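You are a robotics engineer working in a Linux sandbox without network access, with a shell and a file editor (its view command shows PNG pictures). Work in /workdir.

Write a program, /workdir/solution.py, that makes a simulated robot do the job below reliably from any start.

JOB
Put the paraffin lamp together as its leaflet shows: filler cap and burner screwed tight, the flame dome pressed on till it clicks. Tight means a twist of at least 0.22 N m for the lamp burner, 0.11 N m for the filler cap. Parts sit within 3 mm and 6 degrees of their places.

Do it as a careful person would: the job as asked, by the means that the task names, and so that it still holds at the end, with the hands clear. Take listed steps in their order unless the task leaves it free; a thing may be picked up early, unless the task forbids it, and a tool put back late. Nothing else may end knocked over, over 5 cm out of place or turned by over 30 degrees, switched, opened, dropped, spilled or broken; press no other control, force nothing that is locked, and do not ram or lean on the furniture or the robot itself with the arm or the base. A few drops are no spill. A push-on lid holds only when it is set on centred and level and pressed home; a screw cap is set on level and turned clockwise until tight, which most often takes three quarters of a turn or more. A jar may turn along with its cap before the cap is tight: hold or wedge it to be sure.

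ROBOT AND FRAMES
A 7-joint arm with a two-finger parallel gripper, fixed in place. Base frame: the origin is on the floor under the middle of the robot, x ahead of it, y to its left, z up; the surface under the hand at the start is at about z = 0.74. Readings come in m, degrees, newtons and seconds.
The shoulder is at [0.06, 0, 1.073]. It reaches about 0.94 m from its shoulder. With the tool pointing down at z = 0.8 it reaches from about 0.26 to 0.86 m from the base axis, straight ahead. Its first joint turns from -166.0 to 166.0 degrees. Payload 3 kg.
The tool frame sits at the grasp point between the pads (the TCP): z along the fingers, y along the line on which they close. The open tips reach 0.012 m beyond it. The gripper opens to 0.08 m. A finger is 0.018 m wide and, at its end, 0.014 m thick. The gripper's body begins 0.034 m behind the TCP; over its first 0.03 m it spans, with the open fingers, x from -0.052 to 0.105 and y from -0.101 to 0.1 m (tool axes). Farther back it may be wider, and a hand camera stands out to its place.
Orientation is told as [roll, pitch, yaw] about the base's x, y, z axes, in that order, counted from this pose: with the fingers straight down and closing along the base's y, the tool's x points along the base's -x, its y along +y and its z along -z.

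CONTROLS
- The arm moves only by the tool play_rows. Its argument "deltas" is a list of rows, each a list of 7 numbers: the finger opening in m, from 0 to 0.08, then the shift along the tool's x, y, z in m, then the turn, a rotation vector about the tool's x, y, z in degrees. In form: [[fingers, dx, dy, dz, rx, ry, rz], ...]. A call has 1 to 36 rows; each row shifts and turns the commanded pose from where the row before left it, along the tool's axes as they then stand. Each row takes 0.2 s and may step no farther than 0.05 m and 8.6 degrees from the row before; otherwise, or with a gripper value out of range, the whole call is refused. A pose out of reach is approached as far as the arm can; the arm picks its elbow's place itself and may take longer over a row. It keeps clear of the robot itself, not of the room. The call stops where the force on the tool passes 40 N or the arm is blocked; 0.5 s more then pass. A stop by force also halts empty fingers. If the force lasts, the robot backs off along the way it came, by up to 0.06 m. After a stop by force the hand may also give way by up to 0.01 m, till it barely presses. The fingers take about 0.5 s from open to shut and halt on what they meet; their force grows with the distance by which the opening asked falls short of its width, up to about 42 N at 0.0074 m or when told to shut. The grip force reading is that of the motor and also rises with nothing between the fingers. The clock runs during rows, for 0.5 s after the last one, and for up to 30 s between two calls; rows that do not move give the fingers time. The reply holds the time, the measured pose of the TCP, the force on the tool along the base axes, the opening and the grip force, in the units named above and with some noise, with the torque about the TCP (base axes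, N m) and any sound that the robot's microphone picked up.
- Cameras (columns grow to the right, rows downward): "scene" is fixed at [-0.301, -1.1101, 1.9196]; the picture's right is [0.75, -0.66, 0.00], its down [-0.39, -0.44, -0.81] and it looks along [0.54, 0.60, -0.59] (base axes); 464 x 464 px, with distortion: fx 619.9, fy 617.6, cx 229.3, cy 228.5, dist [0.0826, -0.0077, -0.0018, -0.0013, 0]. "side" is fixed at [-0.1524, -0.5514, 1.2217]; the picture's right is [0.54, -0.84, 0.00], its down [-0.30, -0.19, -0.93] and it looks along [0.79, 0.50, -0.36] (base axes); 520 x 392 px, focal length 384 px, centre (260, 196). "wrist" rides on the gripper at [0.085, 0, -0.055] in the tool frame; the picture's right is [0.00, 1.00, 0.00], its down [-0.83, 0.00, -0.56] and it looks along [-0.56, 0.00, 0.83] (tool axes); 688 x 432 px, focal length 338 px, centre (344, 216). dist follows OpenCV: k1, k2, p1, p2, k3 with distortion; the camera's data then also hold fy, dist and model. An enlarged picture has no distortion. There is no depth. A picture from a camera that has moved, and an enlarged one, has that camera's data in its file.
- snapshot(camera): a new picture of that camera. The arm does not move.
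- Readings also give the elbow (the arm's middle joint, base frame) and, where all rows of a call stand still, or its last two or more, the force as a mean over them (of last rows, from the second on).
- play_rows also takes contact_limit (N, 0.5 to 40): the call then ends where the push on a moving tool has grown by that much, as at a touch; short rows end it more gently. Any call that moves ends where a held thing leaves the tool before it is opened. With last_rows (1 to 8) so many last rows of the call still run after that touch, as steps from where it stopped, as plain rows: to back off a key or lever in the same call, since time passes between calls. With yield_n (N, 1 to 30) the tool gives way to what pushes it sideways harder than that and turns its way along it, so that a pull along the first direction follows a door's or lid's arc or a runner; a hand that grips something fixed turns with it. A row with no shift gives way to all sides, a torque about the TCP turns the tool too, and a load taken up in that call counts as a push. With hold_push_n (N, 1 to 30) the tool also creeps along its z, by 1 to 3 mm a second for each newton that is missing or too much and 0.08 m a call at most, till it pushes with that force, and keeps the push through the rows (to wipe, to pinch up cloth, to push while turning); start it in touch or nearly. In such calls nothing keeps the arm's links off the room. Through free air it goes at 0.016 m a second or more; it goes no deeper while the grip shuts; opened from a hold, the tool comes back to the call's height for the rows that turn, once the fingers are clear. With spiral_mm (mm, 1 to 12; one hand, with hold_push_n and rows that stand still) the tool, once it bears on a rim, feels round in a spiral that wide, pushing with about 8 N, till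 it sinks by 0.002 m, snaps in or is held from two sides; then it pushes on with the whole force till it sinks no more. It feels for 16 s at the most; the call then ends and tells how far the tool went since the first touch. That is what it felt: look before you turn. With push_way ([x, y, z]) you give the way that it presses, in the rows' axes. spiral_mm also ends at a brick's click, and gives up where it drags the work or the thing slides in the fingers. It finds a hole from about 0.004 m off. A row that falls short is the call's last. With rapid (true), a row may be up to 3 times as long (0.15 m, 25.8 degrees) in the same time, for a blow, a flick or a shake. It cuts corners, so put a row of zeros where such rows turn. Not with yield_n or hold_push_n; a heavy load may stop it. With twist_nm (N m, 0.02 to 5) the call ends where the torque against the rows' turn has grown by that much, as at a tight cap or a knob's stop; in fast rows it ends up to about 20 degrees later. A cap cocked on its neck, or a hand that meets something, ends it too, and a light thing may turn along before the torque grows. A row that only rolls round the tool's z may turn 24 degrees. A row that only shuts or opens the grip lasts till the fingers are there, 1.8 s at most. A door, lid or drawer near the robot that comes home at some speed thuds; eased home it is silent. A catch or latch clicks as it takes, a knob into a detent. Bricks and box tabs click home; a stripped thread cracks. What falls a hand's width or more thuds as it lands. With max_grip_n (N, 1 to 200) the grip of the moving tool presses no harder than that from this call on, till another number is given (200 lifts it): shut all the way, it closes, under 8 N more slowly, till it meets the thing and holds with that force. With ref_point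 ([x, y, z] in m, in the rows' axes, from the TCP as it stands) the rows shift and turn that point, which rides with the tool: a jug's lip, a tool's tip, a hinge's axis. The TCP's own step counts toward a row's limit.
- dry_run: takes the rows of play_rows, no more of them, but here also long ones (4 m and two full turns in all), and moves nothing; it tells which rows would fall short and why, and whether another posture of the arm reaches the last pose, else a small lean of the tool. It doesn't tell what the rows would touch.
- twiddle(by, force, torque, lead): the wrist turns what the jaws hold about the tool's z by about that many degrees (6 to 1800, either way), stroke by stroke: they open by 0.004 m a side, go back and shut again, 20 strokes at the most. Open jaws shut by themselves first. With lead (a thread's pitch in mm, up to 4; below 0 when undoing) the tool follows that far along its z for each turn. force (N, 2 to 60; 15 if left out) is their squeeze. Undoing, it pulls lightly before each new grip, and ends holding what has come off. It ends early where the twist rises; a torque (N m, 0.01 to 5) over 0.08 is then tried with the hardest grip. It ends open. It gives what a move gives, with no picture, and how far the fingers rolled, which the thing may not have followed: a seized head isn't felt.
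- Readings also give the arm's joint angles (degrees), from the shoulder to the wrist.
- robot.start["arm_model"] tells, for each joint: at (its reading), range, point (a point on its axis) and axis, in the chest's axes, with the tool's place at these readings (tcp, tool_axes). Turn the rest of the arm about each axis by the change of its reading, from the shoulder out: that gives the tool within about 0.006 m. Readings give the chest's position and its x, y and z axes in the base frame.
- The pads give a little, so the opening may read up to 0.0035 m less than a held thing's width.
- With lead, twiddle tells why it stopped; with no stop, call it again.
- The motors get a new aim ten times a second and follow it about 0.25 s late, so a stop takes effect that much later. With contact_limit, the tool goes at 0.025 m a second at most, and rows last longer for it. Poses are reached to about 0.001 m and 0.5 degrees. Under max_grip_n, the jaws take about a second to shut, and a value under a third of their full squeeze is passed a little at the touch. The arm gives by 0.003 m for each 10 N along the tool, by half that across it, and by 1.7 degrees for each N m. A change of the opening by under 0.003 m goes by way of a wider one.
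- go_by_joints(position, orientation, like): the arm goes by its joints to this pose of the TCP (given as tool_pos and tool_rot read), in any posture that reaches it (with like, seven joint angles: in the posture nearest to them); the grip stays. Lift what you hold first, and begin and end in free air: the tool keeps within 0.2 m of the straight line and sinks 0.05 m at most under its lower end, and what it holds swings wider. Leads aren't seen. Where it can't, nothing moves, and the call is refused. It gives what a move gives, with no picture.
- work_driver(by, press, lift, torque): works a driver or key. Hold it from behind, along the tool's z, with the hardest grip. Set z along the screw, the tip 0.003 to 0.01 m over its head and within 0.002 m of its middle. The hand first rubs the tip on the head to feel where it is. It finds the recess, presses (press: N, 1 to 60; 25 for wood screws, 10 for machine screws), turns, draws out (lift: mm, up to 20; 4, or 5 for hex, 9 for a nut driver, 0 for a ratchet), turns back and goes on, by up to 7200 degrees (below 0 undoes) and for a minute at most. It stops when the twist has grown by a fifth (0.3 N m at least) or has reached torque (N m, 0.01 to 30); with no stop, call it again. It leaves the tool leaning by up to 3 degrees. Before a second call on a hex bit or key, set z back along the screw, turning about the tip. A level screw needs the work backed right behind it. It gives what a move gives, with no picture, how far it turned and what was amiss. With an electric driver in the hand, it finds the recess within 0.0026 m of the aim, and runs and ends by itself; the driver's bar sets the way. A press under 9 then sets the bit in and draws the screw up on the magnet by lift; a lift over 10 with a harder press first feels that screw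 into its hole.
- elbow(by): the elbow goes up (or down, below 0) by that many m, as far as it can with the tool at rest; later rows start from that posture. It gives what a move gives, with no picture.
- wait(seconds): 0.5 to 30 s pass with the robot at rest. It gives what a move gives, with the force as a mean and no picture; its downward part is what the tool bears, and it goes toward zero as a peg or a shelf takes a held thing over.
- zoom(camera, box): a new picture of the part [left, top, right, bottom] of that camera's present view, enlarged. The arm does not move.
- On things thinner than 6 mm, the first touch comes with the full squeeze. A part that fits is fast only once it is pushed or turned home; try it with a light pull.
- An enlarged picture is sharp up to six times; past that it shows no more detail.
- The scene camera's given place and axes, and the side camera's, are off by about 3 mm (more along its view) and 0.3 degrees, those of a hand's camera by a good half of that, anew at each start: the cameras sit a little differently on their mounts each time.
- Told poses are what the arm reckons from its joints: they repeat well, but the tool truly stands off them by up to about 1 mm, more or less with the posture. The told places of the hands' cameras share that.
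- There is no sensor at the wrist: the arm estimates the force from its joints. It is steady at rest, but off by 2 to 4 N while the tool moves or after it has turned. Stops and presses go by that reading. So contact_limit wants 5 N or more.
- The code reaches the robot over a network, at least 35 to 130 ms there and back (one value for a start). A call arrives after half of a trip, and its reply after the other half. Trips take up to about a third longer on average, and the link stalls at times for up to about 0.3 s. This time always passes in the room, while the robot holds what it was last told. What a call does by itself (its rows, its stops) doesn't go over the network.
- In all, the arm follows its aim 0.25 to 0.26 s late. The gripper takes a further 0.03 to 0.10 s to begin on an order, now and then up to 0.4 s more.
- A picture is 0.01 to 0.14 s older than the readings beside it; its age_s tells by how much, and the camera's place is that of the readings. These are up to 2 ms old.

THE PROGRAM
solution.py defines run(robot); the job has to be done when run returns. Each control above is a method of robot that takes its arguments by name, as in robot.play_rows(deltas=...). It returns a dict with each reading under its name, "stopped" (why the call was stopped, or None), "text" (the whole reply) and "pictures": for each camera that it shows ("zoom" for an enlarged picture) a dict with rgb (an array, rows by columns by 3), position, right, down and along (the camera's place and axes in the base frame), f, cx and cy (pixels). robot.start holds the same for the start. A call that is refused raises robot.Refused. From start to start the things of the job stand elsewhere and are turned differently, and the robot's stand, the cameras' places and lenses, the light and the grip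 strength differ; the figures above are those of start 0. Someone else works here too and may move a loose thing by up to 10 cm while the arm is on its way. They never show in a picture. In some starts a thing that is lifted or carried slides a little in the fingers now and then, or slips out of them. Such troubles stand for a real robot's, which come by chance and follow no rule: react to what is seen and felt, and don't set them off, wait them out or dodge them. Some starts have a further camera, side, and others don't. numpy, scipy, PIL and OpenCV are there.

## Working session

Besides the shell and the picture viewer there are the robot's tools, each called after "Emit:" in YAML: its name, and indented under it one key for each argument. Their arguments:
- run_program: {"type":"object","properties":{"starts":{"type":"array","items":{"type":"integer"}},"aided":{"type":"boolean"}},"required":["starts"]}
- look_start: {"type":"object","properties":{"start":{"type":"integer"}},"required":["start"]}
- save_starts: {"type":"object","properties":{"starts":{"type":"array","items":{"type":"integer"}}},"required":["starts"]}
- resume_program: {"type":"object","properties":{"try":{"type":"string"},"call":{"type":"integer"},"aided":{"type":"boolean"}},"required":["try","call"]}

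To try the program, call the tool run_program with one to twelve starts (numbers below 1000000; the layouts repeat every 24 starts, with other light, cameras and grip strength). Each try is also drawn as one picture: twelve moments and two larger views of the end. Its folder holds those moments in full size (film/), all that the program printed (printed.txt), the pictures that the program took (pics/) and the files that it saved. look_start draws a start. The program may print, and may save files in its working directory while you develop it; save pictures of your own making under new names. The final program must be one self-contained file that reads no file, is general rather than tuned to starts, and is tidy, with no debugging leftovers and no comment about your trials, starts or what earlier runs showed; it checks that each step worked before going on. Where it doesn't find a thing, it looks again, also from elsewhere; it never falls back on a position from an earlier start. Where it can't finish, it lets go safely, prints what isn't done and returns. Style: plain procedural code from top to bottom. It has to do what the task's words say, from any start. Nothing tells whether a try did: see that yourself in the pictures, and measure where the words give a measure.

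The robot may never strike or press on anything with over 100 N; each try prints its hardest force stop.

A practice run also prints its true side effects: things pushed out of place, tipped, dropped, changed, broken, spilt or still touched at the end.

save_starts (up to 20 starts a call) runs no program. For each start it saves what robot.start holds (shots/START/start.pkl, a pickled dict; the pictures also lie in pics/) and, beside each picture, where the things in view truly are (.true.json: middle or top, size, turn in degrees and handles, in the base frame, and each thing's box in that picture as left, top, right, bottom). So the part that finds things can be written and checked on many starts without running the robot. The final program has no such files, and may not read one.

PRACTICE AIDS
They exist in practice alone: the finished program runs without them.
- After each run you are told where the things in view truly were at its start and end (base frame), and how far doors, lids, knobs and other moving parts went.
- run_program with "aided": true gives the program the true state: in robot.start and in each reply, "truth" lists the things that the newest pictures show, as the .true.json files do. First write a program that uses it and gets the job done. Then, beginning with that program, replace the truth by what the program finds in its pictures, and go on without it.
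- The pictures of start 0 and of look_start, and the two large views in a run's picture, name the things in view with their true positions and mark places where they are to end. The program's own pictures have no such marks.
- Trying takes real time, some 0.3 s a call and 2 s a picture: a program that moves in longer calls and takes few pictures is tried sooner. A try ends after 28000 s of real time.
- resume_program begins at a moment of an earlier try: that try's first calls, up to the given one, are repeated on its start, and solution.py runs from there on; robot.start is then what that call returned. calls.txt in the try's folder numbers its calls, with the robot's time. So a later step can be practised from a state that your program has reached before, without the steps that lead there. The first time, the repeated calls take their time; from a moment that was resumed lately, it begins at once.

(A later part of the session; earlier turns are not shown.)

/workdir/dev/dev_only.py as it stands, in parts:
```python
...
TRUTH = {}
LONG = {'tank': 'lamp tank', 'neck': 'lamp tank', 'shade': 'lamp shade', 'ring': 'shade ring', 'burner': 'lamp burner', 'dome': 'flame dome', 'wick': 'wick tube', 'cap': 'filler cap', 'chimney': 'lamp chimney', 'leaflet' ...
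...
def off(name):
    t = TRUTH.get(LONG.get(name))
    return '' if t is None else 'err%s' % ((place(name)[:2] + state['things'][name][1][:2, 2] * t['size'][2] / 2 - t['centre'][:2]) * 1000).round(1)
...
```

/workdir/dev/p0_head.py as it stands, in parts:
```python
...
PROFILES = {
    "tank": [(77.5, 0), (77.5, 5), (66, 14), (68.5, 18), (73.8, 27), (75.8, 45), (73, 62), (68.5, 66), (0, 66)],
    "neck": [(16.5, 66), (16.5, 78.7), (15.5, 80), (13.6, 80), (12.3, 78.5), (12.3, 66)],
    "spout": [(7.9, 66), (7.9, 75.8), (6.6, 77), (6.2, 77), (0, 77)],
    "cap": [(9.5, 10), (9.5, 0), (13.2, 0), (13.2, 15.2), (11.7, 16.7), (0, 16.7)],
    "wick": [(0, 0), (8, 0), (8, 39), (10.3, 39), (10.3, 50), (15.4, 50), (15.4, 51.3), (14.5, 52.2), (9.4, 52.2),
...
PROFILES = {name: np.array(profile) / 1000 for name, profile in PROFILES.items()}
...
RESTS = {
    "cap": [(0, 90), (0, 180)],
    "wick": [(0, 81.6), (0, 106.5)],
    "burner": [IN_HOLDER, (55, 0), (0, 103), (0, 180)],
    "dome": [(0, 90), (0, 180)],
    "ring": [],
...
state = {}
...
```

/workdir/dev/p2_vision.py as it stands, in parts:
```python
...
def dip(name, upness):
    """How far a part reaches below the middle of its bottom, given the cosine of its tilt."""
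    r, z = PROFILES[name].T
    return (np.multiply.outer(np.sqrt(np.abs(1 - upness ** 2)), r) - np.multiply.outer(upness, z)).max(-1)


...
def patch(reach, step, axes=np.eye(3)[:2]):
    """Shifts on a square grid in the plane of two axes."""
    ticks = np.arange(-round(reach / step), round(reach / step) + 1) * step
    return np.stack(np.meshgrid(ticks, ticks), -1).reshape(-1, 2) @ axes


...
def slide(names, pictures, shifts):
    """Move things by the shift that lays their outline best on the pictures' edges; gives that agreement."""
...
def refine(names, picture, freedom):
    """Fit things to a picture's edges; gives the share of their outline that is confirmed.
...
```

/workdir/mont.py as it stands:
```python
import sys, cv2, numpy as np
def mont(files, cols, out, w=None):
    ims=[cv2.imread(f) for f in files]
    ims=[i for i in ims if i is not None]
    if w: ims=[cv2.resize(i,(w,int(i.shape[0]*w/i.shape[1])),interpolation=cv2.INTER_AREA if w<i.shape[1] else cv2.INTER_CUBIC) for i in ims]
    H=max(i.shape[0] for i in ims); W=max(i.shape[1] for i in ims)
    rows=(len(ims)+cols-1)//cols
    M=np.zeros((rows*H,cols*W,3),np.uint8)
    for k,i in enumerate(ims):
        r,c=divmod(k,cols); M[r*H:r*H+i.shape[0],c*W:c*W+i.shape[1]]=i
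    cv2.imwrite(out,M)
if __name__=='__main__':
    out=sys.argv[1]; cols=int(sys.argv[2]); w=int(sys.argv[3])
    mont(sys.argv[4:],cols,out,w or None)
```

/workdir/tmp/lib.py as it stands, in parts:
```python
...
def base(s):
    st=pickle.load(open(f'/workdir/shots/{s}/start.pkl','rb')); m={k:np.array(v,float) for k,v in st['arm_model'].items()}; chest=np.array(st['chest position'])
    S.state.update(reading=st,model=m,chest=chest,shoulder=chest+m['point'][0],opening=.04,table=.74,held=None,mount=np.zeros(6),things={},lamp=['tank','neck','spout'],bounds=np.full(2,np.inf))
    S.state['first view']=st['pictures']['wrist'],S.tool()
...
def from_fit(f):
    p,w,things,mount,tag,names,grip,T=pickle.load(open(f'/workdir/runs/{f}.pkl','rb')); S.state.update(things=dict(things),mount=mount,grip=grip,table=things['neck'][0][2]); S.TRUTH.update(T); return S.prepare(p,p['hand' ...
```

```bash
cd /workdir; cat dev/p5_parts.py; cat dev/dev_only.py; cat dev/x_lib.py
```

```text
# ---------------------------------------------------------------- carrying the parts

def seat(name, level):
    """Where the part's bottom lies on the lamp."""
    return place("spout" if name == "cap" else "neck") + STEPS[name][level] / 1000 * UP


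def grip_points(name, bottom, axes):
    """Where the TCP stands when the fingers, with these axes, hold the part."""
    if name == state["held"]:
        return bottom - axes @ state["grip"][0]
    height = STEPS[name]["tips"] / 1000 - 0.012 * axes[..., 2:, 2] + 0.009 * np.abs(axes[..., 2:, 0])
    return bottom + height * UP - (0.003 * axes[..., 2] * [1, 1, 0] if name == "shade" else 0)


def plan_grip(name, bottom, lean, rise, handled):
    """The best heading for holding a part at a place: its merit, the tool's axes and the posture above."""
    axes = np.array([tool_axes(yaw, lean) for yaw in range(0, 360, 10)])
    merit, postures = approaches(grip_points(name, bottom, axes), axes, rise, handled)
    best = merit.argmax()
    return merit[best], axes[best], postures[best]


def lift_over(name):
    return (STEPS[name]["over"] - STEPS[name]["rest"]) / 1000 + (0.02 if name in ("chimney", "shade") else 0.05)


def open_round(name):
    set_fingers(STEPS[name]["width"] / 1000 + (0.009 if name == "ring" else 0.016))


def rise_by(height):
    glide(tool()[0] + height * UP, step=0.01)
    follow_hand()


def lower(goal, beyond=0.0):
    """Go straight down to a place, or a little beyond, until the hand bears on something; gives the height left.

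    The force reading wavers, so a stop counts as a touch only near the goal or if the hand gets no further."""
    left = np.inf
    while True:
        stopped = glide(goal - beyond * UP, step=0.002, contact_limit=7)
        follow_hand()
        before, left = left, tool()[0][2] - goal[2]
        if not stopped or left < 0.0015 or before - left < 0.0008:
            note("lower", (tool()[0] - goal) * 1000, state["reading"]["force"])  # DEV
            return left


def descend(p, R, height=0.015):
    """Bring the open fingers down round a part."""
    glide(p + height * UP, R)
    settle(p + height * UP, R)
    if lower(p) > 0.002:
        raise Trouble("the fingers met something on their way down")
    settle(p, R)


def pick(name, for_lamp=True):
    """Take a part, with a lean of the hand that also suits its place on the lamp."""
    step = STEPS[name]
    open_round(name)
    handled = [name, *(state["lamp"] if name in state["lamp"] else ["holder"] if name == "burner" else [])]
    rise = PROFILES[name][:, 1].max() - step["tips"] / 1000 + 0.045
    options = []
    for lean in (62, 70) if name == "shade" else (0, 15, 25, 35, 45, 55, -15):
        here, R, posture = plan_grip(name, place(name), lean, rise, handled)
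        there = plan_grip(name, seat(name, "rest"), lean, lift_over(name), state["lamp"] + [name])[0] if for_lamp else 2
        options.append((min(here, there) - abs(lean) / 120, R, posture, here))
        if min(here, there) > 1.25:
            break
    merit, R, posture, _ = max(options, key=lambda option: option[0])
    note("pick", name, [round(o[0], 2) for o in options], posture)  # DEV
    if merit < 0.7 and for_lamp:
        cramped = place(name) if max(option[3] for option in options) < 1.25 else seat(name, "rest")
        if make_room(cramped, name):
            return pick(name)
    if np.isinf(merit):
        raise Trouble(f"the hand can't get at the {name}")
    travel(posture)
    for _ in range(2):
        planned = grip_points(name, place(name), R)
        settle(planned + rise * UP, R)
        if not measure([name]):
            raise Trouble(f"the {name} is not where it was seen")
        p = grip_points(name, place(name), R)
        if np.linalg.norm(p - planned) < 0.004:
            break
    descend(p, R, rise - 0.04)
    width = set_fingers(0.0)["width"]
    note("grip", name, width, state["reading"]["finger_force"], (tool()[0] - p) * 1000)  # DEV
    if abs(width - step["width"] / 1000) > 0.004:
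        raise Trouble(f"the fingers missed the {name}")
    p, R = tool()
    state.update(held=name, grip=((place(name) - p) @ R * [1, 0, 1], R.T), first_fit=None)
    check_grip()
    if name in state["lamp"]:
        state["lamp"].remove(name)
        rise_by(lift_over(name))
    else:
        rise_by(0.05)


def check_grip():
    """Measure how the held part lies in the fingers, also after it has slid or swung there.

    The first fit, with the part still standing, tells how clearly it shows and how far too low a fit puts it."""
    follow_hand()
    name, (p, R) = state["held"], tool()
    start, points = state["things"][name], surface(name)
    picture = shoot(points.mean(0), np.ptp(points, axis=0).max() / 2 + 0.012)
    guesses = [(drop, 0, patch(0.002, 0.0003)) for drop in np.arange(0, 0.025, 0.002)]
    guesses += [(0.006, swing, patch(0.012, 0.0005, R.T[::2])) for swing in sorted(range(-32, 33, 4), key=abs)]
    fits = []
    for drop, swing, shifts in guesses:
        about = turn(np.radians(swing) * R[:, 1])
        state["things"][name] = p + about @ (start[0] - p) - drop * UP, about @ start[1]
        slide([name], [picture], shifts)
        freedom = [[*size * axis, 0, 0, 0] for size, axis in zip((0.002, 0.0005, 0.002), R.T)]
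        freedom += [[*np.cross(size * axis, place(name) - p), *size * axis] for size, axis in zip((0.005, 0.04), R.T)]
        fits.append((refine([name], picture, np.array(freedom)) - 0.05 * bool(fits), state["things"][name]))
        state["first_fit"] = state["first_fit"] or (fits[0][0], np.clip(start[0][2] - place(name)[2], -0.0015, 0.0015))
        if fits[0][0] > 0.85 * state["first_fit"][0]:
            break
    share, (at, axes) = max(fits, key=lambda fit: fit[0])
    state["things"][name] = at, axes  # DEV
    note("inhand", name, share, len(fits), (at - start[0]) @ R * 1000, np.degrees(axes[:, 2] @ R - start[1][:, 2] @ R), picture=picture, names=[name])  # DEV
    if share > 0.5:
        state["grip"] = (at + state["first_fit"][1] * UP - p) @ R, R.T @ axes
    follow_hand()


def height_over(bottom):
    """How high the held part stands over a place, by a new look at it."""
    check_grip()
    return place(state["held"])[2] - bottom[2]


def carry(bottom, rise, handled):
    """Bring the held part upright over a place; gives the tool's axes."""
    name = state["held"]
    for _ in range(3):
        offset, axes = state["grip"]
        merit, R, posture = plan_grip(name, bottom, upright_lean(), rise, handled)
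        if np.isinf(merit):
            raise Trouble(f"the hand can't bring the {name} to its place")
        travel(posture)
        settle(bottom + rise * UP - R @ offset, R)
        check_grip()
        if np.linalg.norm(state["grip"][1][:, 2] - axes[:, 2]) < 0.02 and np.linalg.norm(state["grip"][0] - offset) < 0.004:
            break
    return R


def let_go(bottom):
    """Release the held part where it stands and draw the fingers off it."""
    name, state["held"] = state["held"], None
    state["things"][name] = bottom, np.eye(3)
    open_round(name)
    rise_by(0.075 if name == "shade" else 0.05)


def put_down():
    """Stand the held part on a free spot of the table, among the other things."""
    name = state["held"]
    others = [other for other in state["things"] if other != name]
    known = np.array([place(other)[:2] for other in others])
    spots = np.array([(x, y, state["table"]) for x in line(known[:, 0].min(), known[:, 0].max(), 0.02)
                      for y in line(known[:, 1].min(), known[:, 1].max(), 0.02) if 0.42 < np.hypot(x, y) < 0.75])
    room = gap_to(others, spots[:, None] + np.outer([0.02, 0.1], UP), 0.16).min(1)
    spot = spots[np.argmax(room - 0.03 * np.linalg.norm(spots - place(name), axis=1))]
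    note("put down", name, spot, room.max())  # DEV
    R = carry(spot, 0.04, ())
    p = grip_points(name, spot, R)
    glide(p + 0.012 * UP, R)
    if lower(p, 0.006) > 0.002 and height_over(spot) > 0.004:
        raise Trouble(f"the {name} does not go down to the table")
    let_go(spot)


def make_room(spot, wanted):
    """Set aside the loose part that stands nearest to the hand's way to a spot; tells whether there was one."""
    loose = [name for name in STEPS if name not in (wanted, *state["lamp"], *state["aside"])]
    gaps = [gap_to([name], (spot + 0.08 * UP)[None, None], 0.12).min() for name in loose]
    if min(gaps, default=1) >= 0.12:
        return False
    state["aside"].append(loose[np.argmin(gaps)])
    pick(state["aside"][-1], for_lamp=False)
    put_down()
    return True


def set_on(name):
    """Carry the held part to the lamp, lower it onto its place, let go and see that it sits there."""
    step = STEPS[name]
    R = carry(seat(name, "rest"), lift_over(name), state["lamp"])
    if not measure(step["guide"], state["lamp"]):
        survey()
        R = carry(seat(name, "rest"), lift_over(name), state["lamp"])
        if not measure(step["guide"], state["lamp"]):
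            raise Trouble("the lamp is not where it was seen")
    p = grip_points(name, seat(name, "rest"), R)
    entry = p + ((step["over"] - step["rest"]) / 1000 + 0.003) * UP
    glide(entry, R)
    settle(entry, R)
    if entry[2] - p[2] > 0.02 and lower(p + 0.018 * UP) < 0.002:
        settle(tool()[0] * UP + p * [1, 1, 0], R)
    if lower(p, 0.005) > 0.002 and height_over(seat(name, "rest")) > 0.002:
        call("play_rows", deltas=[[0] * 7] * 5, hold_push_n=8, spiral_mm=3, push_way=(-UP @ R).tolist())
        note("spiral", state["reading"]["stopped"], (tool()[0] - p) * 1000)  # DEV
        rise_by(0.002)
        lower(tool()[0] * [1, 1, 0] + p[2] * UP, 0.005)
        if height_over(seat(name, "rest")) > 0.002:
            rise_by(entry[2] - p[2] + 0.01)
            raise Trouble(f"the {name} does not go down to its place")
    note("set", name, (place(name) - seat(name, "rest")) * 1000, off(name))  # DEV
    let_go(seat(name, "rest"))
    if not sits(name):
        raise Trouble(f"the {name} is not on the lamp")


def sits(name):
    """Look whether a part is on the lamp; one that sits off its place is taken off again."""
    state["things"][name] = seat(name, "rest"), np.eye(3)
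    if not measure([name]):
        del state["things"][name]
        return False
    state["lamp"].append(name)
    miss = np.linalg.norm(place(name) - seat(name, "rest"))
    note("placed", name, (place(name) - seat(name, "rest")) * 1000)  # DEV
    if miss > 0.003:
        pick(name)
        raise Trouble(f"the {name} sat {1000 * miss:.1f} mm off its place")
    return True


# ---------------------------------------------------------------- making the parts fast

def roll(degrees, pace):
    """Turn the hand about its axis, clockwise."""
    count = int(max(1, np.ceil(abs(degrees) / pace)))
    call("play_rows", deltas=[[state["opening"], 0, 0, 0, 0, 0, degrees / count]] * count)


def rolled(posture, degrees):
    """A posture with the hand rolled on, and the tool's axes there."""
    posture = posture + degrees * np.eye(7)[6]
    return posture, chain(posture)[3][0]


def plan_strokes(name):
    """The posture above a part at the start of the widest free roll round it, and that roll."""
    open_round(name)
    merit, R, posture = plan_grip(name, place(name), 0, 0.04, state["lamp"])
    rolls = np.arange(-195, 66, 5)
    postures = np.tile(solve(grip_points(name, seat(name, "home"), R), R, posture)[0], (len(rolls), 1))
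    postures[:, 6] = rolls
    free = np.isfinite(merit) & (clearance(postures, state["lamp"]) > 0.012)
    widest = max(np.split(rolls, np.flatnonzero(~free)), key=len)[1:]
    span = min(np.ptp(widest), 240) if len(widest) else 0
    note("strokes", name, merit, span)  # DEV
    if span < 240 and make_room(place(name), name):
        return plan_strokes(name)
    if span < 60:
        raise Trouble(f"the hand has no room to turn the {name}")
    return rolled(posture, widest.mean() - span / 2 - posture[6])[0], span


def follow_thread(name, degrees):
    """Keep track of a part's height on its thread."""
    height = np.clip(place(name)[2] - LEAD * degrees / 360, seat(name, "home")[2], seat(name, "rest")[2])
    displace([name], (height - place(name)[2]) * UP)


def stroke(name, degrees):
    """Turn a part with the full grip, while pressing the tank to the table; the pads slip where it is tight."""
    set_fingers(0.0)
    call("play_rows", deltas=[[0, 0, 0, 0.002, 0, 0, 0]])
    roll(degrees, 4)
    note("firm", state["reading"]["wrist_torque"], state["reading"]["force"], state["reading"]["finger_force"])  # DEV
    call("play_rows", deltas=[[0, 0, 0, -0.002, 0, 0, 0]])
    open_round(name)
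    follow_thread(name, degrees)


def reach_round(name, posture, R):
    """Set the open fingers round a part on the lamp, after a look at where it stands."""
    travel(posture)
    if not measure([name], state["lamp"]):
        raise Trouble(f"the {name} is not where it was seen")
    descend(grip_points(name, place(name), R), R)


def unscrew(name, degrees):
    posture, span = plan_strokes(name)
    count = int(np.ceil(degrees / span))
    posture, R = rolled(posture, degrees / count)
    for _ in range(count):
        reach_round(name, posture, R)
        stroke(name, -degrees / count)
        rise_by(0.04)


def screw(name):
    """Turn a part down its whole thread, until the twist has risen well past what counts as tight."""
    posture, span = plan_strokes(name)
    posture, R = rolled(posture, 0)
    reach_round(name, posture, R)
    tight, jams, turned = False, 0, 0
    while not tight and jams < 2 and turned < 2000:
        reply = call("twiddle", by=float(span), force=15, torque=1.4 * STEPS[name]["twist"], lead=1000 * LEAD)
        turned += reply["fingers rolled"]
        follow_thread(name, reply["fingers rolled"])
        note("twiddle", turned, (tool()[0] - grip_points(name, place(name), R)) * 1000, reply["force"], reply["strokes"], reply["stopped"])  # DEV
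        tight = "twist" in str(reply["stopped"]) and place(name)[2] - seat(name, "home")[2] < 0.001
        jams = jams + 1 if reply["stopped"] else 0
        roll(posture[6] - joints()[6], 24)
        settle(grip_points(name, place(name), R), R)
    if tight:
        stroke(name, 36)
    rise_by(0.05)
    if not tight:
        unscrew(name, min(turned, 1080) + 180)
        pick(name)
        raise Trouble(f"the {name} did not run down its thread")
    follow_thread(name, 180)
    if not measure([name], state["lamp"]):
        raise Trouble(f"the {name} does not show at the foot of its thread")


def wick_offset():
    """How far the wick tube stands off the burner's axis, from one picture of both."""
    picture = shoot(place("burner") + 0.025 * UP, 0.034)
    for name in ("burner", "wick"):
        slide([name], [picture], patch(0.003, 0.00025))
    shares = [refine([name], picture, LEVEL) for name in ("burner", "wick")]
    offset = (place("wick") - place("burner")) * [1, 1, 0]
    note("offset", offset * 1000, np.array(shares), picture=picture, names=["burner", "wick"])  # DEV
    if min(shares) < 0.4:
        raise Trouble("the wick tube does not show in the burner")
    return offset


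def nudge_wick(offset):
    """Push the loose wick tube back by its offset with one pad; the fingers step more finely than the arm."""
    way = offset / np.linalg.norm(offset)
    posture, span = plan_strokes("burner")
    along = way @ rolled(posture, 0)[1]
    posture, R = rolled(posture, min(span, np.degrees(np.arctan2(-along[0], along[1])) % 180))
    travel(posture)
    set_fingers(0.034)
    measure(["wick"], reach=0.003)
    descend(place("wick") - 0.003 * way + 0.086 * UP, R, 0.008)
    measure(["wick"], reach=0.002)
    goal = place("wick") - offset
    opening = 2 * ((place("wick") - tool()[0]) @ way + 0.0115)
    for _ in range(20):
        left = (place("wick") - goal) @ way
        note("nudge", opening * 1000, left * 1000, (place("wick") - goal) * 1000)  # DEV
        if left < 0.00015 or opening < 0.019:
            break
        opening -= 2 * left
        set_fingers(opening)
        set_fingers(0.034)
        measure(["wick"], reach=0.002)
    rise_by(0.03)


def centre_wick(within):
    """The tight burner clamps the wick tube, and the dome only holds if the tube stands in the middle."""
    for _ in range(5):
        offset = wick_offset()
        if np.linalg.norm(offset) < within:
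            return
        unscrew("burner", 100)
        nudge_wick(offset)
        screw("burner")
    raise Trouble("the wick tube does not stay in the middle of the burner")


def dome_holds():
    """The dome snaps as it goes home, and pops if it comes loose again."""
    return state["sounds"].rfind("snap") > state["sounds"].rfind("pop")


def press_dome():
    """Press the dome home with the shut fingertips; if it will not stay, take it off and see to the wick tube."""
    for force in (14, 22):
        if dome_holds():
            return
        set_fingers(0.004)
        top = place("dome") * [1, 1, 0] + (seat("dome", "home")[2] + PROFILES["dome"][:, 1].max() + 0.012) * UP
        axes = np.array([tool_axes(yaw) for yaw in range(0, 360, 10)])
        merit, postures = approaches(np.tile(top, (len(axes), 1)), axes, 0.02, state["lamp"])
        if np.isinf(merit.max()):
            raise Trouble("the hand can't get at the dome to press it")
        travel(postures[merit.argmax()])
        settle(top + 0.012 * UP, axes[merit.argmax()])
        lower(top)
        call("play_rows", deltas=[[0.004, 0, 0, 0, 0, 0, 0]] * 12, hold_push_n=force)
        note("pressed", (tool()[0] - top) * 1000, state["reading"]["force"], state["sounds"])  # DEV
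        rise_by(0.04)
        call("wait", seconds=2)
    if not dome_holds():
        pick("dome", for_lamp=False)
        put_down()
        travel(plan_strokes("burner")[0])
        centre_wick(0.0003)
        raise Trouble("the dome did not stay on")


# ---------------------------------------------------------------- the job

def fit_part(name):
    if name not in state["lamp"]:
        pick(name)
        set_on(name)
    elif place(name)[2] < seat(name, "rest")[2] - 0.004:
        unscrew(name, 100)
    if "twist" in STEPS[name]:
        screw(name)
    if name == "burner":
        centre_wick(0.00045)
    if name == "dome":
        press_dome()


def back_off():
    """Free and lift the hand. A part that it still holds is put down; one lost over the lamp may have landed right."""
    try:
        follow_hand()
    except Trouble as trouble:
        print(trouble)
    if not state["held"] and state["opening"] == 0:
        set_fingers(min(state["reading"]["width"] + 0.012, 0.08))
    rise_by(0.04)
    lost, state["lost"] = state["lost"], None
    if state["held"]:
        put_down()
    elif lost and np.linalg.norm((place(lost) - seat(lost, "rest"))[:2]) < 0.02:
        open_round(lost)
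        sits(lost)


def with_retries(name):
    """Fit a part; after a trouble, look over the table afresh and go on from how things stand."""
    for attempt in range(6):
        try:
            if attempt:
                back_off()
            if not state["calibrated"]:
                calibrate(survey())
            elif attempt:
                survey()
            fit_part(name)
            return True
        except Trouble as trouble:
            note("TROUBLE", trouble)  # DEV
            print(f"{name}: {trouble}")
    return False


def withdraw(posture):
    """Put down what is still held and take the hand away from the things."""
    try:
        back_off()
        travel(posture)
    except Trouble as trouble:
        print(trouble)
        if state["held"]:
            lower(tool()[0] * [1, 1, 0] + state["table"] * UP)
            let_go(place(state["held"]))


def run(robot):
    start = robot.start
    model = {key: np.array(value, float) for key, value in start["arm_model"].items()}
    chest = np.array(start["chest position"])
    state.update(robot=robot, reading=start, model=model, chest=chest, shoulder=chest + model["point"][0], opening=0.08,
                 table=TABLE, mount=np.zeros(6), calibrated=False, things={}, lamp=["tank", "neck", "spout"], aside=[],
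                 held=None, lost=None, sounds="", reach=np.zeros(2), bounds=np.full(2, np.inf))
    state["first view"] = start["pictures"]["wrist"], tool()
    begin()  # DEV
    home = joints()
    set_fingers(0.004, max_grip_n=GRIP)
    to_do = list(STEPS)
    while to_do and with_retries(to_do[0]):
        to_do.pop(0)
    withdraw(home)
    if "dome" not in to_do and not dome_holds():
        to_do.insert(0, "dome (it has come loose)")
    if "crack" in state["sounds"]:
        to_do.insert(0, "a thread (it has cracked)")
    print("Not done: " + ", ".join(to_do) if to_do else "The lamp is put together.")


import pickle, time
TRUTH = {}
LONG = {'tank': 'lamp tank', 'neck': 'lamp tank', 'shade': 'lamp shade', 'ring': 'shade ring', 'burner': 'lamp burner', 'dome': 'flame dome', 'wick': 'wick tube', 'cap': 'filler cap', 'chimney': 'lamp chimney', 'leaflet': 'lamp leaflet', 'holder': 'wooden wick holder'}
LOG = open('log.txt', 'w')
COUNT = [0, 0]
_call = call
def call(name, **a):
    r = _call(name, **a)
    COUNT[0] += 1
    for t in r.get('truth') or []: TRUTH[t['name']] = t
    if r.get('stopped') and name != 'twiddle' and 'as much as was asked' not in r['stopped']: note('STOP', name, r['stopped'][:110])
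    if r.get('heard'): note('HEARD', r['heard'], name)
    return r
def begin():
    for t in state['robot'].start.get('truth') or []: TRUTH[t['name']] = t
def off(name):
    t = TRUTH.get(LONG.get(name))
    return '' if t is None else 'err%s' % ((place(name)[:2] + state['things'][name][1][:2, 2] * t['size'][2] / 2 - t['centre'][:2]) * 1000).round(1)
def fmt(x):
    if isinstance(x, (float, np.floating)): return '%.3g' % x
    if isinstance(x, np.ndarray): return '[' + ' '.join('%.3g' % v if abs(v) < 100 else '%.0f' % v for v in np.round(x.astype(float).ravel(), 3 if np.abs(x).max() < 1.3 else 1)) + ']'
    if isinstance(x, (list, tuple)): return '(' + ' '.join(fmt(v) for v in x) + ')'
    return str(x)
def note(*a, picture=None, names=None):
    tag = ''
    if picture is not None:
        COUNT[1] += 1
        tag = ' fit%02d' % COUNT[1]
        im = picture['rgb'][:, :, ::-1].copy()
        pts = outline(names, picture)[0]
        if len(pts):
            for u in project(picture, pts): cv2.circle(im, (int(u[0] * 8), int(u[1] * 8)), 6, (255, 0, 255), -1, cv2.LINE_AA, 3)
        cv2.putText(im, tag + ' ' + a[0] + ' ' + ','.join(names), (5, 20), 0, .6, (255, 255, 255), 1)
        cv2.imwrite('fit%02d.jpg' % COUNT[1], im)
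        pickle.dump(({k: v for k, v in picture.items() if k not in ('smooth', 'grain', 'tones', 'free', 'open')}, state['reading']['width'], dict(state['things']), state['mount'], a[0], names, state.get('grip'), dict(TRUTH)), open('fit%02d.pkl' % COUNT[1], 'wb'))
    LOG.write('%d t%.0f ' % (COUNT[0], state['reading'].get('clock', 0)) + ' '.join(fmt(x) for x in a) + tag + '\n'); LOG.flush()
def tri(names, h=0.15):
    "triangulate z of pieces on the lamp from four sides"
    q0 = joints(); rows = {n: [] for n in names}; keep = dict(state['things'])
    for yaw in (0, 90, 180, 270):
        R = tool_axes(bearing(place('neck')) + yaw - 20)
        (q,), (ok,) = solve(place('neck') + h * UP, R)
        if not ok or clearance(q, state['lamp'])[0] < .01: continue
        travel(q); pic = shoot(place('neck') + .09 * UP, .036 if 'spout' not in names and 'cap' not in names else .07); out = []
        for n in names:
            slide([n], [pic], patch(.002, .00025)); s = refine([n], pic, LEVEL); pts = outline([n], pic)[0]
            if s < .4: continue
            c = place(n) * [1, 1, 0] + pts[:, 2].mean() * UP; ray = c - camera(pic)[0]
            rows[n].append((place(n)[:2], ray[:2] / ray[2])); out.append((n, (place(n) - keep[n][0])[:2] * 1000, s))
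        note('view', yaw, out, picture=pic, names=names); state['things'] = dict(keep)
    for n, r in rows.items():
        if len(r) < 2: continue
        A = np.vstack([np.c_[np.eye(2), -t] for _, t in r]); b = np.concatenate([p for p, _ in r]); x = np.linalg.lstsq(A, b)[0]
        note('TRI', n, (x[:2] - keep['neck'][0][:2]) * 1000, 'dz', (x[2] + keep[n][0][2] - keep['neck'][0][2]) * 1000, (b - A @ x) * 1000)
    travel(q0)

def init(robot, lamp=(), held=None, opening=0.0):
    start = robot.start
    model = {key: np.array(value, float) for key, value in start["arm_model"].items()}
    chest = np.array(start["chest position"])
    state.update(robot=robot, reading=start, model=model, chest=chest, shoulder=chest + model["point"][0], opening=opening,
                 table=THINGS['neck'][0][2], mount=MOUNT, things=dict(THINGS), lamp=["tank", "neck", "spout", *lamp], held=held, sounds="", grip=GRIP0,
                 reach=np.zeros(2), bounds=np.full(2, np.inf), calibrated=True, aside=[], lost=None, first_fit=None)
    state["first view"] = call('snapshot',camera='wrist')["pictures"]["wrist"], tool()
    state["reach"] = np.max([place(name)[:2] for name in state["things"]], axis=0); state["bounds"] = state["reach"] + 0.16
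def show(tag=''):
    r = state['reading']; print(tag, r['clock'], np.round(np.array(r['tool_pos']) * 1000, 1), r['width'], r['finger_force'], r['force'], r['wrist_torque'], r.get('heard') or '', r['stopped'] or '')
```

```bash
cd /workdir; cat tmp/lib.py; cat tmp/t_fall.py; cat tmp/ed.py; cat dev/x_tip.py; ls runs | tail -20
```

```text
import sys,os,pickle,glob,time,json,numpy as np,cv2
os.chdir('/workdir/tmp'); sys.path.insert(0,'/workdir')
import solution as S
np.set_printoptions(suppress=True,precision=2)
st0=pickle.load(open('/workdir/shots/0/start.pkl','rb'))
def base(s):
    st=pickle.load(open(f'/workdir/shots/{s}/start.pkl','rb')); m={k:np.array(v,float) for k,v in st['arm_model'].items()}; chest=np.array(st['chest position'])
    S.state.update(reading=st,model=m,chest=chest,shoulder=chest+m['point'][0],opening=.04,table=.74,held=None,mount=np.zeros(6),things={},lamp=['tank','neck','spout'],bounds=np.full(2,np.inf))
    S.state['first view']=st['pictures']['wrist'],S.tool()
def load_pic(path,width=.004):
    j=json.load(open(path[:-4]+'.json')); pic={k:(np.array(v) if isinstance(v,list) else v) for k,v in j.items()}; pic['rgb']=cv2.imread(path)[:,:,::-1].copy()
    first,(p0,R0)=S.state['first view']; A0=np.column_stack([first[k] for k in('right','down','along')]); A=np.column_stack([pic[k] for k in('right','down','along')])
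    R=A@A0.T@R0; p=pic['position']-R@R0.T@(first['position']-p0)
    pic=S.prepare(pic,(p,R),width); pic['open']=pic['free'].copy(); return pic
def wrist_pics(run,after): return [f for f in sorted(glob.glob(f'/workdir/runs/{run}/pics/*_wrist.png')) if int(os.path.basename(f).split('_')[0])>after]
def from_fit(f):
    p,w,things,mount,tag,names,grip,T=pickle.load(open(f'/workdir/runs/{f}.pkl','rb')); S.state.update(things=dict(things),mount=mount,grip=grip,table=things['neck'][0][2]); S.TRUTH.update(T); return S.prepare(p,p['hand'],w)
from lib import *
run=sys.argv[1]; after=int(sys.argv[2]); base(int(run.split('start')[1])); fs=wrist_pics(run,after); print(len(fs))
for k in map(int,sys.argv[4:]):
    from_fit(f'{run}/{sys.argv[3]}')
    if os.path.exists(f'/workdir/runs/{run}/end.pkl'): S.TRUTH.update(pickle.load(open(f'/workdir/runs/{run}/end.pkl','rb'))[0])
    S.state['dropped']=set(S.STEPS); pics=[load_pic(f) for f in fs[:k]]
    t0=[time.time()]
    def note(*a,**k): print('%.0fs'%(time.time()-t0[0]),*map(S.fmt,a),{k:v for k,v in S.TRUTH.get(S.LONG[a[1]],{}).items() if k in('yaw','tilt')}); t0[0]=time.time()
    S.note=note
    print(S.find_all([*S.PRISMS,*S.LOOKS],pics))
    pickle.dump(S.state['things'],open('fallen.pkl','wb'))
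def sub(f,a,b,n=1):
    f='/workdir/dev/'+f+'.py'; s=open(f).read(); assert s.count(a)>=1,(f,a); open(f,'w').write(s.replace(a,b,n))
def block(f,start,end,new):
    f='/workdir/dev/'+f+'.py'; s=open(f).read(); a=s.index(start); b=s.index(end,a) if end else len(s); open(f,'w').write(s[:a]+new+s[b:])
def truth(name):
    call('snapshot', camera='scene'); return TRUTH[LONG[name]]
def tip(name, tilt):
    pick(name, for_lamp=False)
    others = [o for o in state['things'] if o != name]
    spots = np.array([(x, y, state['table']) for x in np.arange(.4, .8, .02) for y in np.arange(-.3, .32, .02) if .45 < np.hypot(x, y) < .75])
    spot = spots[gap_to(others, spots[:, None] + np.outer([0.02, 0.1], UP), 0.2).min(1).argmax()]
    lean = upright_lean() + tilt
    for h in np.arange(.02, .2, .005):
        axes = np.array([tool_axes(yaw, lean) for yaw in range(0, 360, 20)])
        merit, post = approaches(np.tile(spot + h * UP, (len(axes), 1)), axes, .05, ())
        low = ((surface(name) - tool()[0]) @ tool()[1] @ axes[0].T)[:, 2].min()
        if np.isfinite(merit.max()) and h + low > .002: break
    rise_by(.05); travel(post[merit.argmax()]); check_grip(); glide(spot + h * UP, axes[merit.argmax()], step=.005)
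    state['held'] = None; open_round(name); call('wait', seconds=2); rise_by(.08); call('wait', seconds=3)
    t = truth(name); print(name, 'released at', round(h, 3), round(h + low, 3), t, state['sounds'][-30:]); state['sounds'] = ''
    state['things'][name] = np.array([*t['centre'][:2], state['table']]), np.eye(3)
def closeups(name):
    t = truth(name); c = np.array(t['centre']); set_fingers(.08)
    for k, yaw in enumerate((0, 120, 240)):
        R = tool_axes(bearing(c) + yaw - 30); (q,), (ok,) = solve(c + .11 * UP, R)
        if ok and clearance(q)[0] > .02:
            travel(q); note('close', name, t, picture=shoot(c, max(t['size']) / 2 + .008), names=[name])
def run(robot):
    init(robot, opening=0.004); done = []
    for name, tilt in PLAN:
        try: tip(name, tilt); done.append(name)
        except Trouble as t: print(name, t); back_off()
    for name in done: closeups(name)
    try: survey()
    except Trouble as t: print(t)
    pickle.dump((dict(TRUTH), state['things'], state['mount']), open('end.pkl', 'wb'))
PLAN = [('cap', 85), ('wick', 70), ('dome', 80), ('burner', 80), ('chimney', 60), ('shade', -85)]
018_start5
019_start5
020_start0
021_start0
022_start5
023_start5
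024_start5
025_start5
026_start5
027_start4
027_start6
028_start6
029_start6
030_start6
031_start1
031_start2
031_start3
031_start6
032_start1
033_start1
```

View /workdir/start0/pics/000_scene.png

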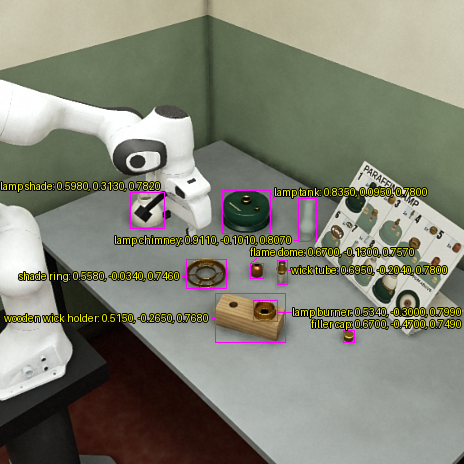

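```bash
cd /workdir/tmp; cat t_plan.py; grep -n "close" ../runs/033_start1/log.txt | cut -c1-330; tail -12 ../runs/031_start6/log.txt | cut -c1-200
```

```text
import pickle,sys,time
def note(*a,**k): pass
src=''.join(open(f'/workdir/dev/{f}.py').read() for f in('p0_head','p1_arm','p2_vision','p3_plan','p4_job','p5_parts')); exec(src)
N={'tank':'lamp tank','shade':'lamp shade','ring':'shade ring','burner':'lamp burner','dome':'flame dome','wick':'wick tube','cap':'filler cap','chimney':'lamp chimney','holder':'wooden wick holder'}
LF={0:(.934,-.388,-104),1:(.994,-.352,-88),2:(.9,-.337,-91),3:(.902,-.456,-80),4:(.934,-.504,-90),5:(.953,-.129,-87),6:(1.062,-.18,-92),7:(.994,-.36,-88),8:(.764,-.346,-71),9:(1.038,-.364,-82),10:(.946,-.368,-90),11:(1.046,-.388,-94)}
def setup(s):
    st=pickle.load(open(f'/workdir/shots/{s}/start.pkl','rb')); T,_=pickle.load(open(f'/workdir/runs/011_start{s}/survey.pkl','rb'))
    m={k:np.array(v,float) for k,v in st['arm_model'].items()}; chest=np.array(st['chest position'])
    th={n:(np.array([*T[l]['centre'][:2],.74+(.044 if n=='burner' else 0)]),turn(np.radians(T[l]['yaw']*(n=='holder'))*UP)) for n,l in N.items()}
    th['leaflet']=np.array([*LF[s][:2],.74]),turn(np.radians(LF[s][2])*UP); th['neck']=th['tank']
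    th['spout']=th['tank'][0]+turn(np.radians(T['lamp tank']['yaw'])*UP)@[.055,0,0],np.eye(3)
    state.update(reading=st,model=m,chest=chest,shoulder=chest+m['point'][0],opening=.04,table=.74,things=th,lamp=['tank','neck','spout'],held=None,bounds=np.max([t[0][:2] for t in th.values()],0)+.16)
if __name__=='__main__':
  for s in map(int,sys.argv[1:]):
    setup(s); t0=time.time(); out=f'{s}: '
    for name,step in STEPS.items():
        state['opening']=step['width']/1000+.018
        ignore = [name, "holder"] if name == "burner" else [name]
        rise = PROFILES[name][:, 1].max() - step["tips"] / 1000 + 0.045
        out+='\n  '+name[:4]
        for lean in (62, 70) if name == "shade" else (0, 15, 25, 35, 45, 55, -15):
            a=plan_grip(name, place(name), lean, rise, ignore)[0]; b=plan_grip(name, seat(name, "rest"), lean, lift_over(name), state["lamp"] + [name])[0]
            out+=f' {lean}:{a:.1f}/{b:.1f}'
            if min(a,b)>1.25: break
        state['things'][name]=seat(name,'home'),np.eye(3); state['lamp'].append(name)
    print(out.replace('\n  ',' |'),round(time.time()-t0))
49:191 t340 close cap {'name': 'filler cap', 'centre': [0.391, 0.223, 0.754], 'size': [0.027, 0.027, 0.017], 'yaw': -111.0, 'tilt': 90, 'foot_top_z': [0.738, 0.769]} fit18
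51:194 t345 close cap {'name': 'filler cap', 'centre': [0.391, 0.223, 0.754], 'size': [0.027, 0.027, 0.017], 'yaw': -111.0, 'tilt': 90, 'foot_top_z': [0.738, 0.769]} fit19
53:201 t354 close dome {'name': 'flame dome', 'centre': [0.372, -0.18, 0.757], 'size': [0.034, 0.034, 0.035], 'yaw': 30.0, 'tilt': 0, 'foot_top_z': [0.74, 0.775]} fit20
55:204 t358 close dome {'name': 'flame dome', 'centre': [0.372, -0.18, 0.757], 'size': [0.034, 0.034, 0.035], 'yaw': 30.0, 'tilt': 0, 'foot_top_z': [0.74, 0.775]} fit21
57:209 t364 close burner {'name': 'lamp burner', 'centre': [0.449, -0.103, 0.755], 'size': [0.059, 0.059, 0.031], 'yaw': 55.0, 'tilt': 0, 'foot_top_z': [0.74, 0.771]} fit22
59:212 t369 close burner {'name': 'lamp burner', 'centre': [0.449, -0.103, 0.755], 'size': [0.059, 0.059, 0.031], 'yaw': 55.0, 'tilt': 0, 'foot_top_z': [0.74, 0.771]} fit23
61:218 t376 close chimney {'name': 'lamp chimney', 'centre': [0.428, 0.08, 0.764], 'size': [0.053, 0.053, 0.135], 'yaw': -175.0, 'tilt': 95, 'foot_top_z': [0.731, 0.797]} fit24
63:221 t381 close chimney {'name': 'lamp chimney', 'centre': [0.428, 0.08, 0.764], 'size': [0.053, 0.053, 0.135], 'yaw': -175.0, 'tilt': 95, 'foot_top_z': [0.731, 0.797]} fit25
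428 t849 travel 0.05 0.035 (0 30 0)
430 t852 prism leaflet [1.07 -0.184 0.74] -90 0.558
430 t852 prism holder [0.682 -0.316 0.74] 267 0.653
430 t852 found tank 0.766 0.405 err[ 1.5 -1.5]
430 t852 found shade 0.824 0.448 err[ 0. -1.]
430 t852 found ring 0.791 0.693 err[ 1.  -0.5]
430 t852 found burner 0.698 0.685 err[-1.  -0.5]
430 t852 found dome 0.625 0.693 err[ 2. -1.]
430 t852 found wick 0.0648 0.33 err[  85. -386.]
430 t852 found chimney 0.419 0.558 err[-0.5 -1. ]
430 t852 TROUBLE not found: wick
431 t876 travel 0.05 0.035 (0 209 0)
```

```bash
cd /workdir/tmp; cat > t_exam.py <<'E'
from lib import *
from scipy.spatial.transform import Rotation
base(1)
def resting(name, support, tilt, pace):
    yaws = np.arange(0, 360 if tilt % 180 else 1, pace)
    turns = Rotation.from_euler("xz", [(tilt, yaw) for yaw in yaws], degrees=True).as_matrix()
    feet = (support / 1000 + S.dip(name, turns[0, 2, 2])) * S.UP - turns[:, :, 2] * [1, 1, 0] * S.PROFILES[name][:, 1].max() / 2
    return feet, turns
for name,fs in [('cap',(18,19)),('dome',(20,21)),('burner',(22,23)),('chimney',(24,25))]:
    pics=[from_fit(f'033_start1/fit{k}') for k in fs]
    t=S.TRUTH[S.LONG[name]]; mid=np.array([*t['centre'][:2],S.state['table']])+[.004,-.003,0]
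    S.state['things']={k:v for k,v in S.state['things'].items() if k in('tank','neck','spout',name)}
    for rest in [(0,0),*S.RESTS[name]]:
        t0=time.time(); fits=[]
        for foot,R in zip(*resting(name,*rest,4)):
            S.state['things'][name]=mid+foot,R
            fits.append((S.slide([name],pics,S.patch(.01,.0007)),S.state['things'][name]))
        a,S.state['things'][name]=max(fits,key=lambda f:f[0])
        sh=[S.refine([name],p,np.diag([.005,.005,0,0,0,.1])[[0,1,5]]) for p in pics]
        R=S.state['things'][name][1]
        print(name,rest,'%.2f'%a,np.array(sh),S.off(name),'%.0f'%np.degrees(np.arctan2(R[1,2],R[0,2])),t['yaw'],'%.0fs'%(time.time()-t0))
E
python3 t_exam.py; cd ../runs/033_start1; python3 ../../mont.py /workdir/tmp/m.png 4 344 fit1[89].jpg fit2[0-5].jpg
```

```text
cap (0, 0) 0.15 [0.36 0.24] err[2.7 0.8] 0 -111.0 0s
cap (0, 90) 0.45 [0.79 0.91] err[ 1.  -0.2] -21 -111.0 6s
cap (0, 180) 0.13 [0.27 0.33] err[1.1 2.1] -90 -111.0 0s
dome (0, 0) 0.50 [0.89 0.91] err[ 0.9 -1.2] 0 30.0 0s
dome (0, 90) 0.22 [0.23 0.1 ] err[0.8 0.9] -160 30.0 8s
dome (0, 180) 0.15 [0.17 0.22] err[ 1.1 -0.8] -90 30.0 0s
burner (0, 0) 0.54 [0.66 0.59] err[ 0.5 -0.4] 0 55.0 1s
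burner (44, 0) 0.04 [0.14 0.19] err[-5.  -5.7] 0 55.0 0s
burner (55, 0) 0.02 [0.17 0.14] err[-5.6  6.8] 0 55.0 0s
burner (0, 103) 0.15 [0.33 0.3 ] err[-2.6  1.4] 15 55.0 15s
burner (0, 180) 0.30 [0.35 0.3 ] err[ 0.4 -0.4] -90 55.0 0s
chimney (0, 0) 0.03 [0.1  0.08] err[-0.9 -6.3] 0 -175.0 0s
chimney (0, 95) 0.38 [0.45 0.61] err[0.7 0.1] -1 -175.0 5s
```

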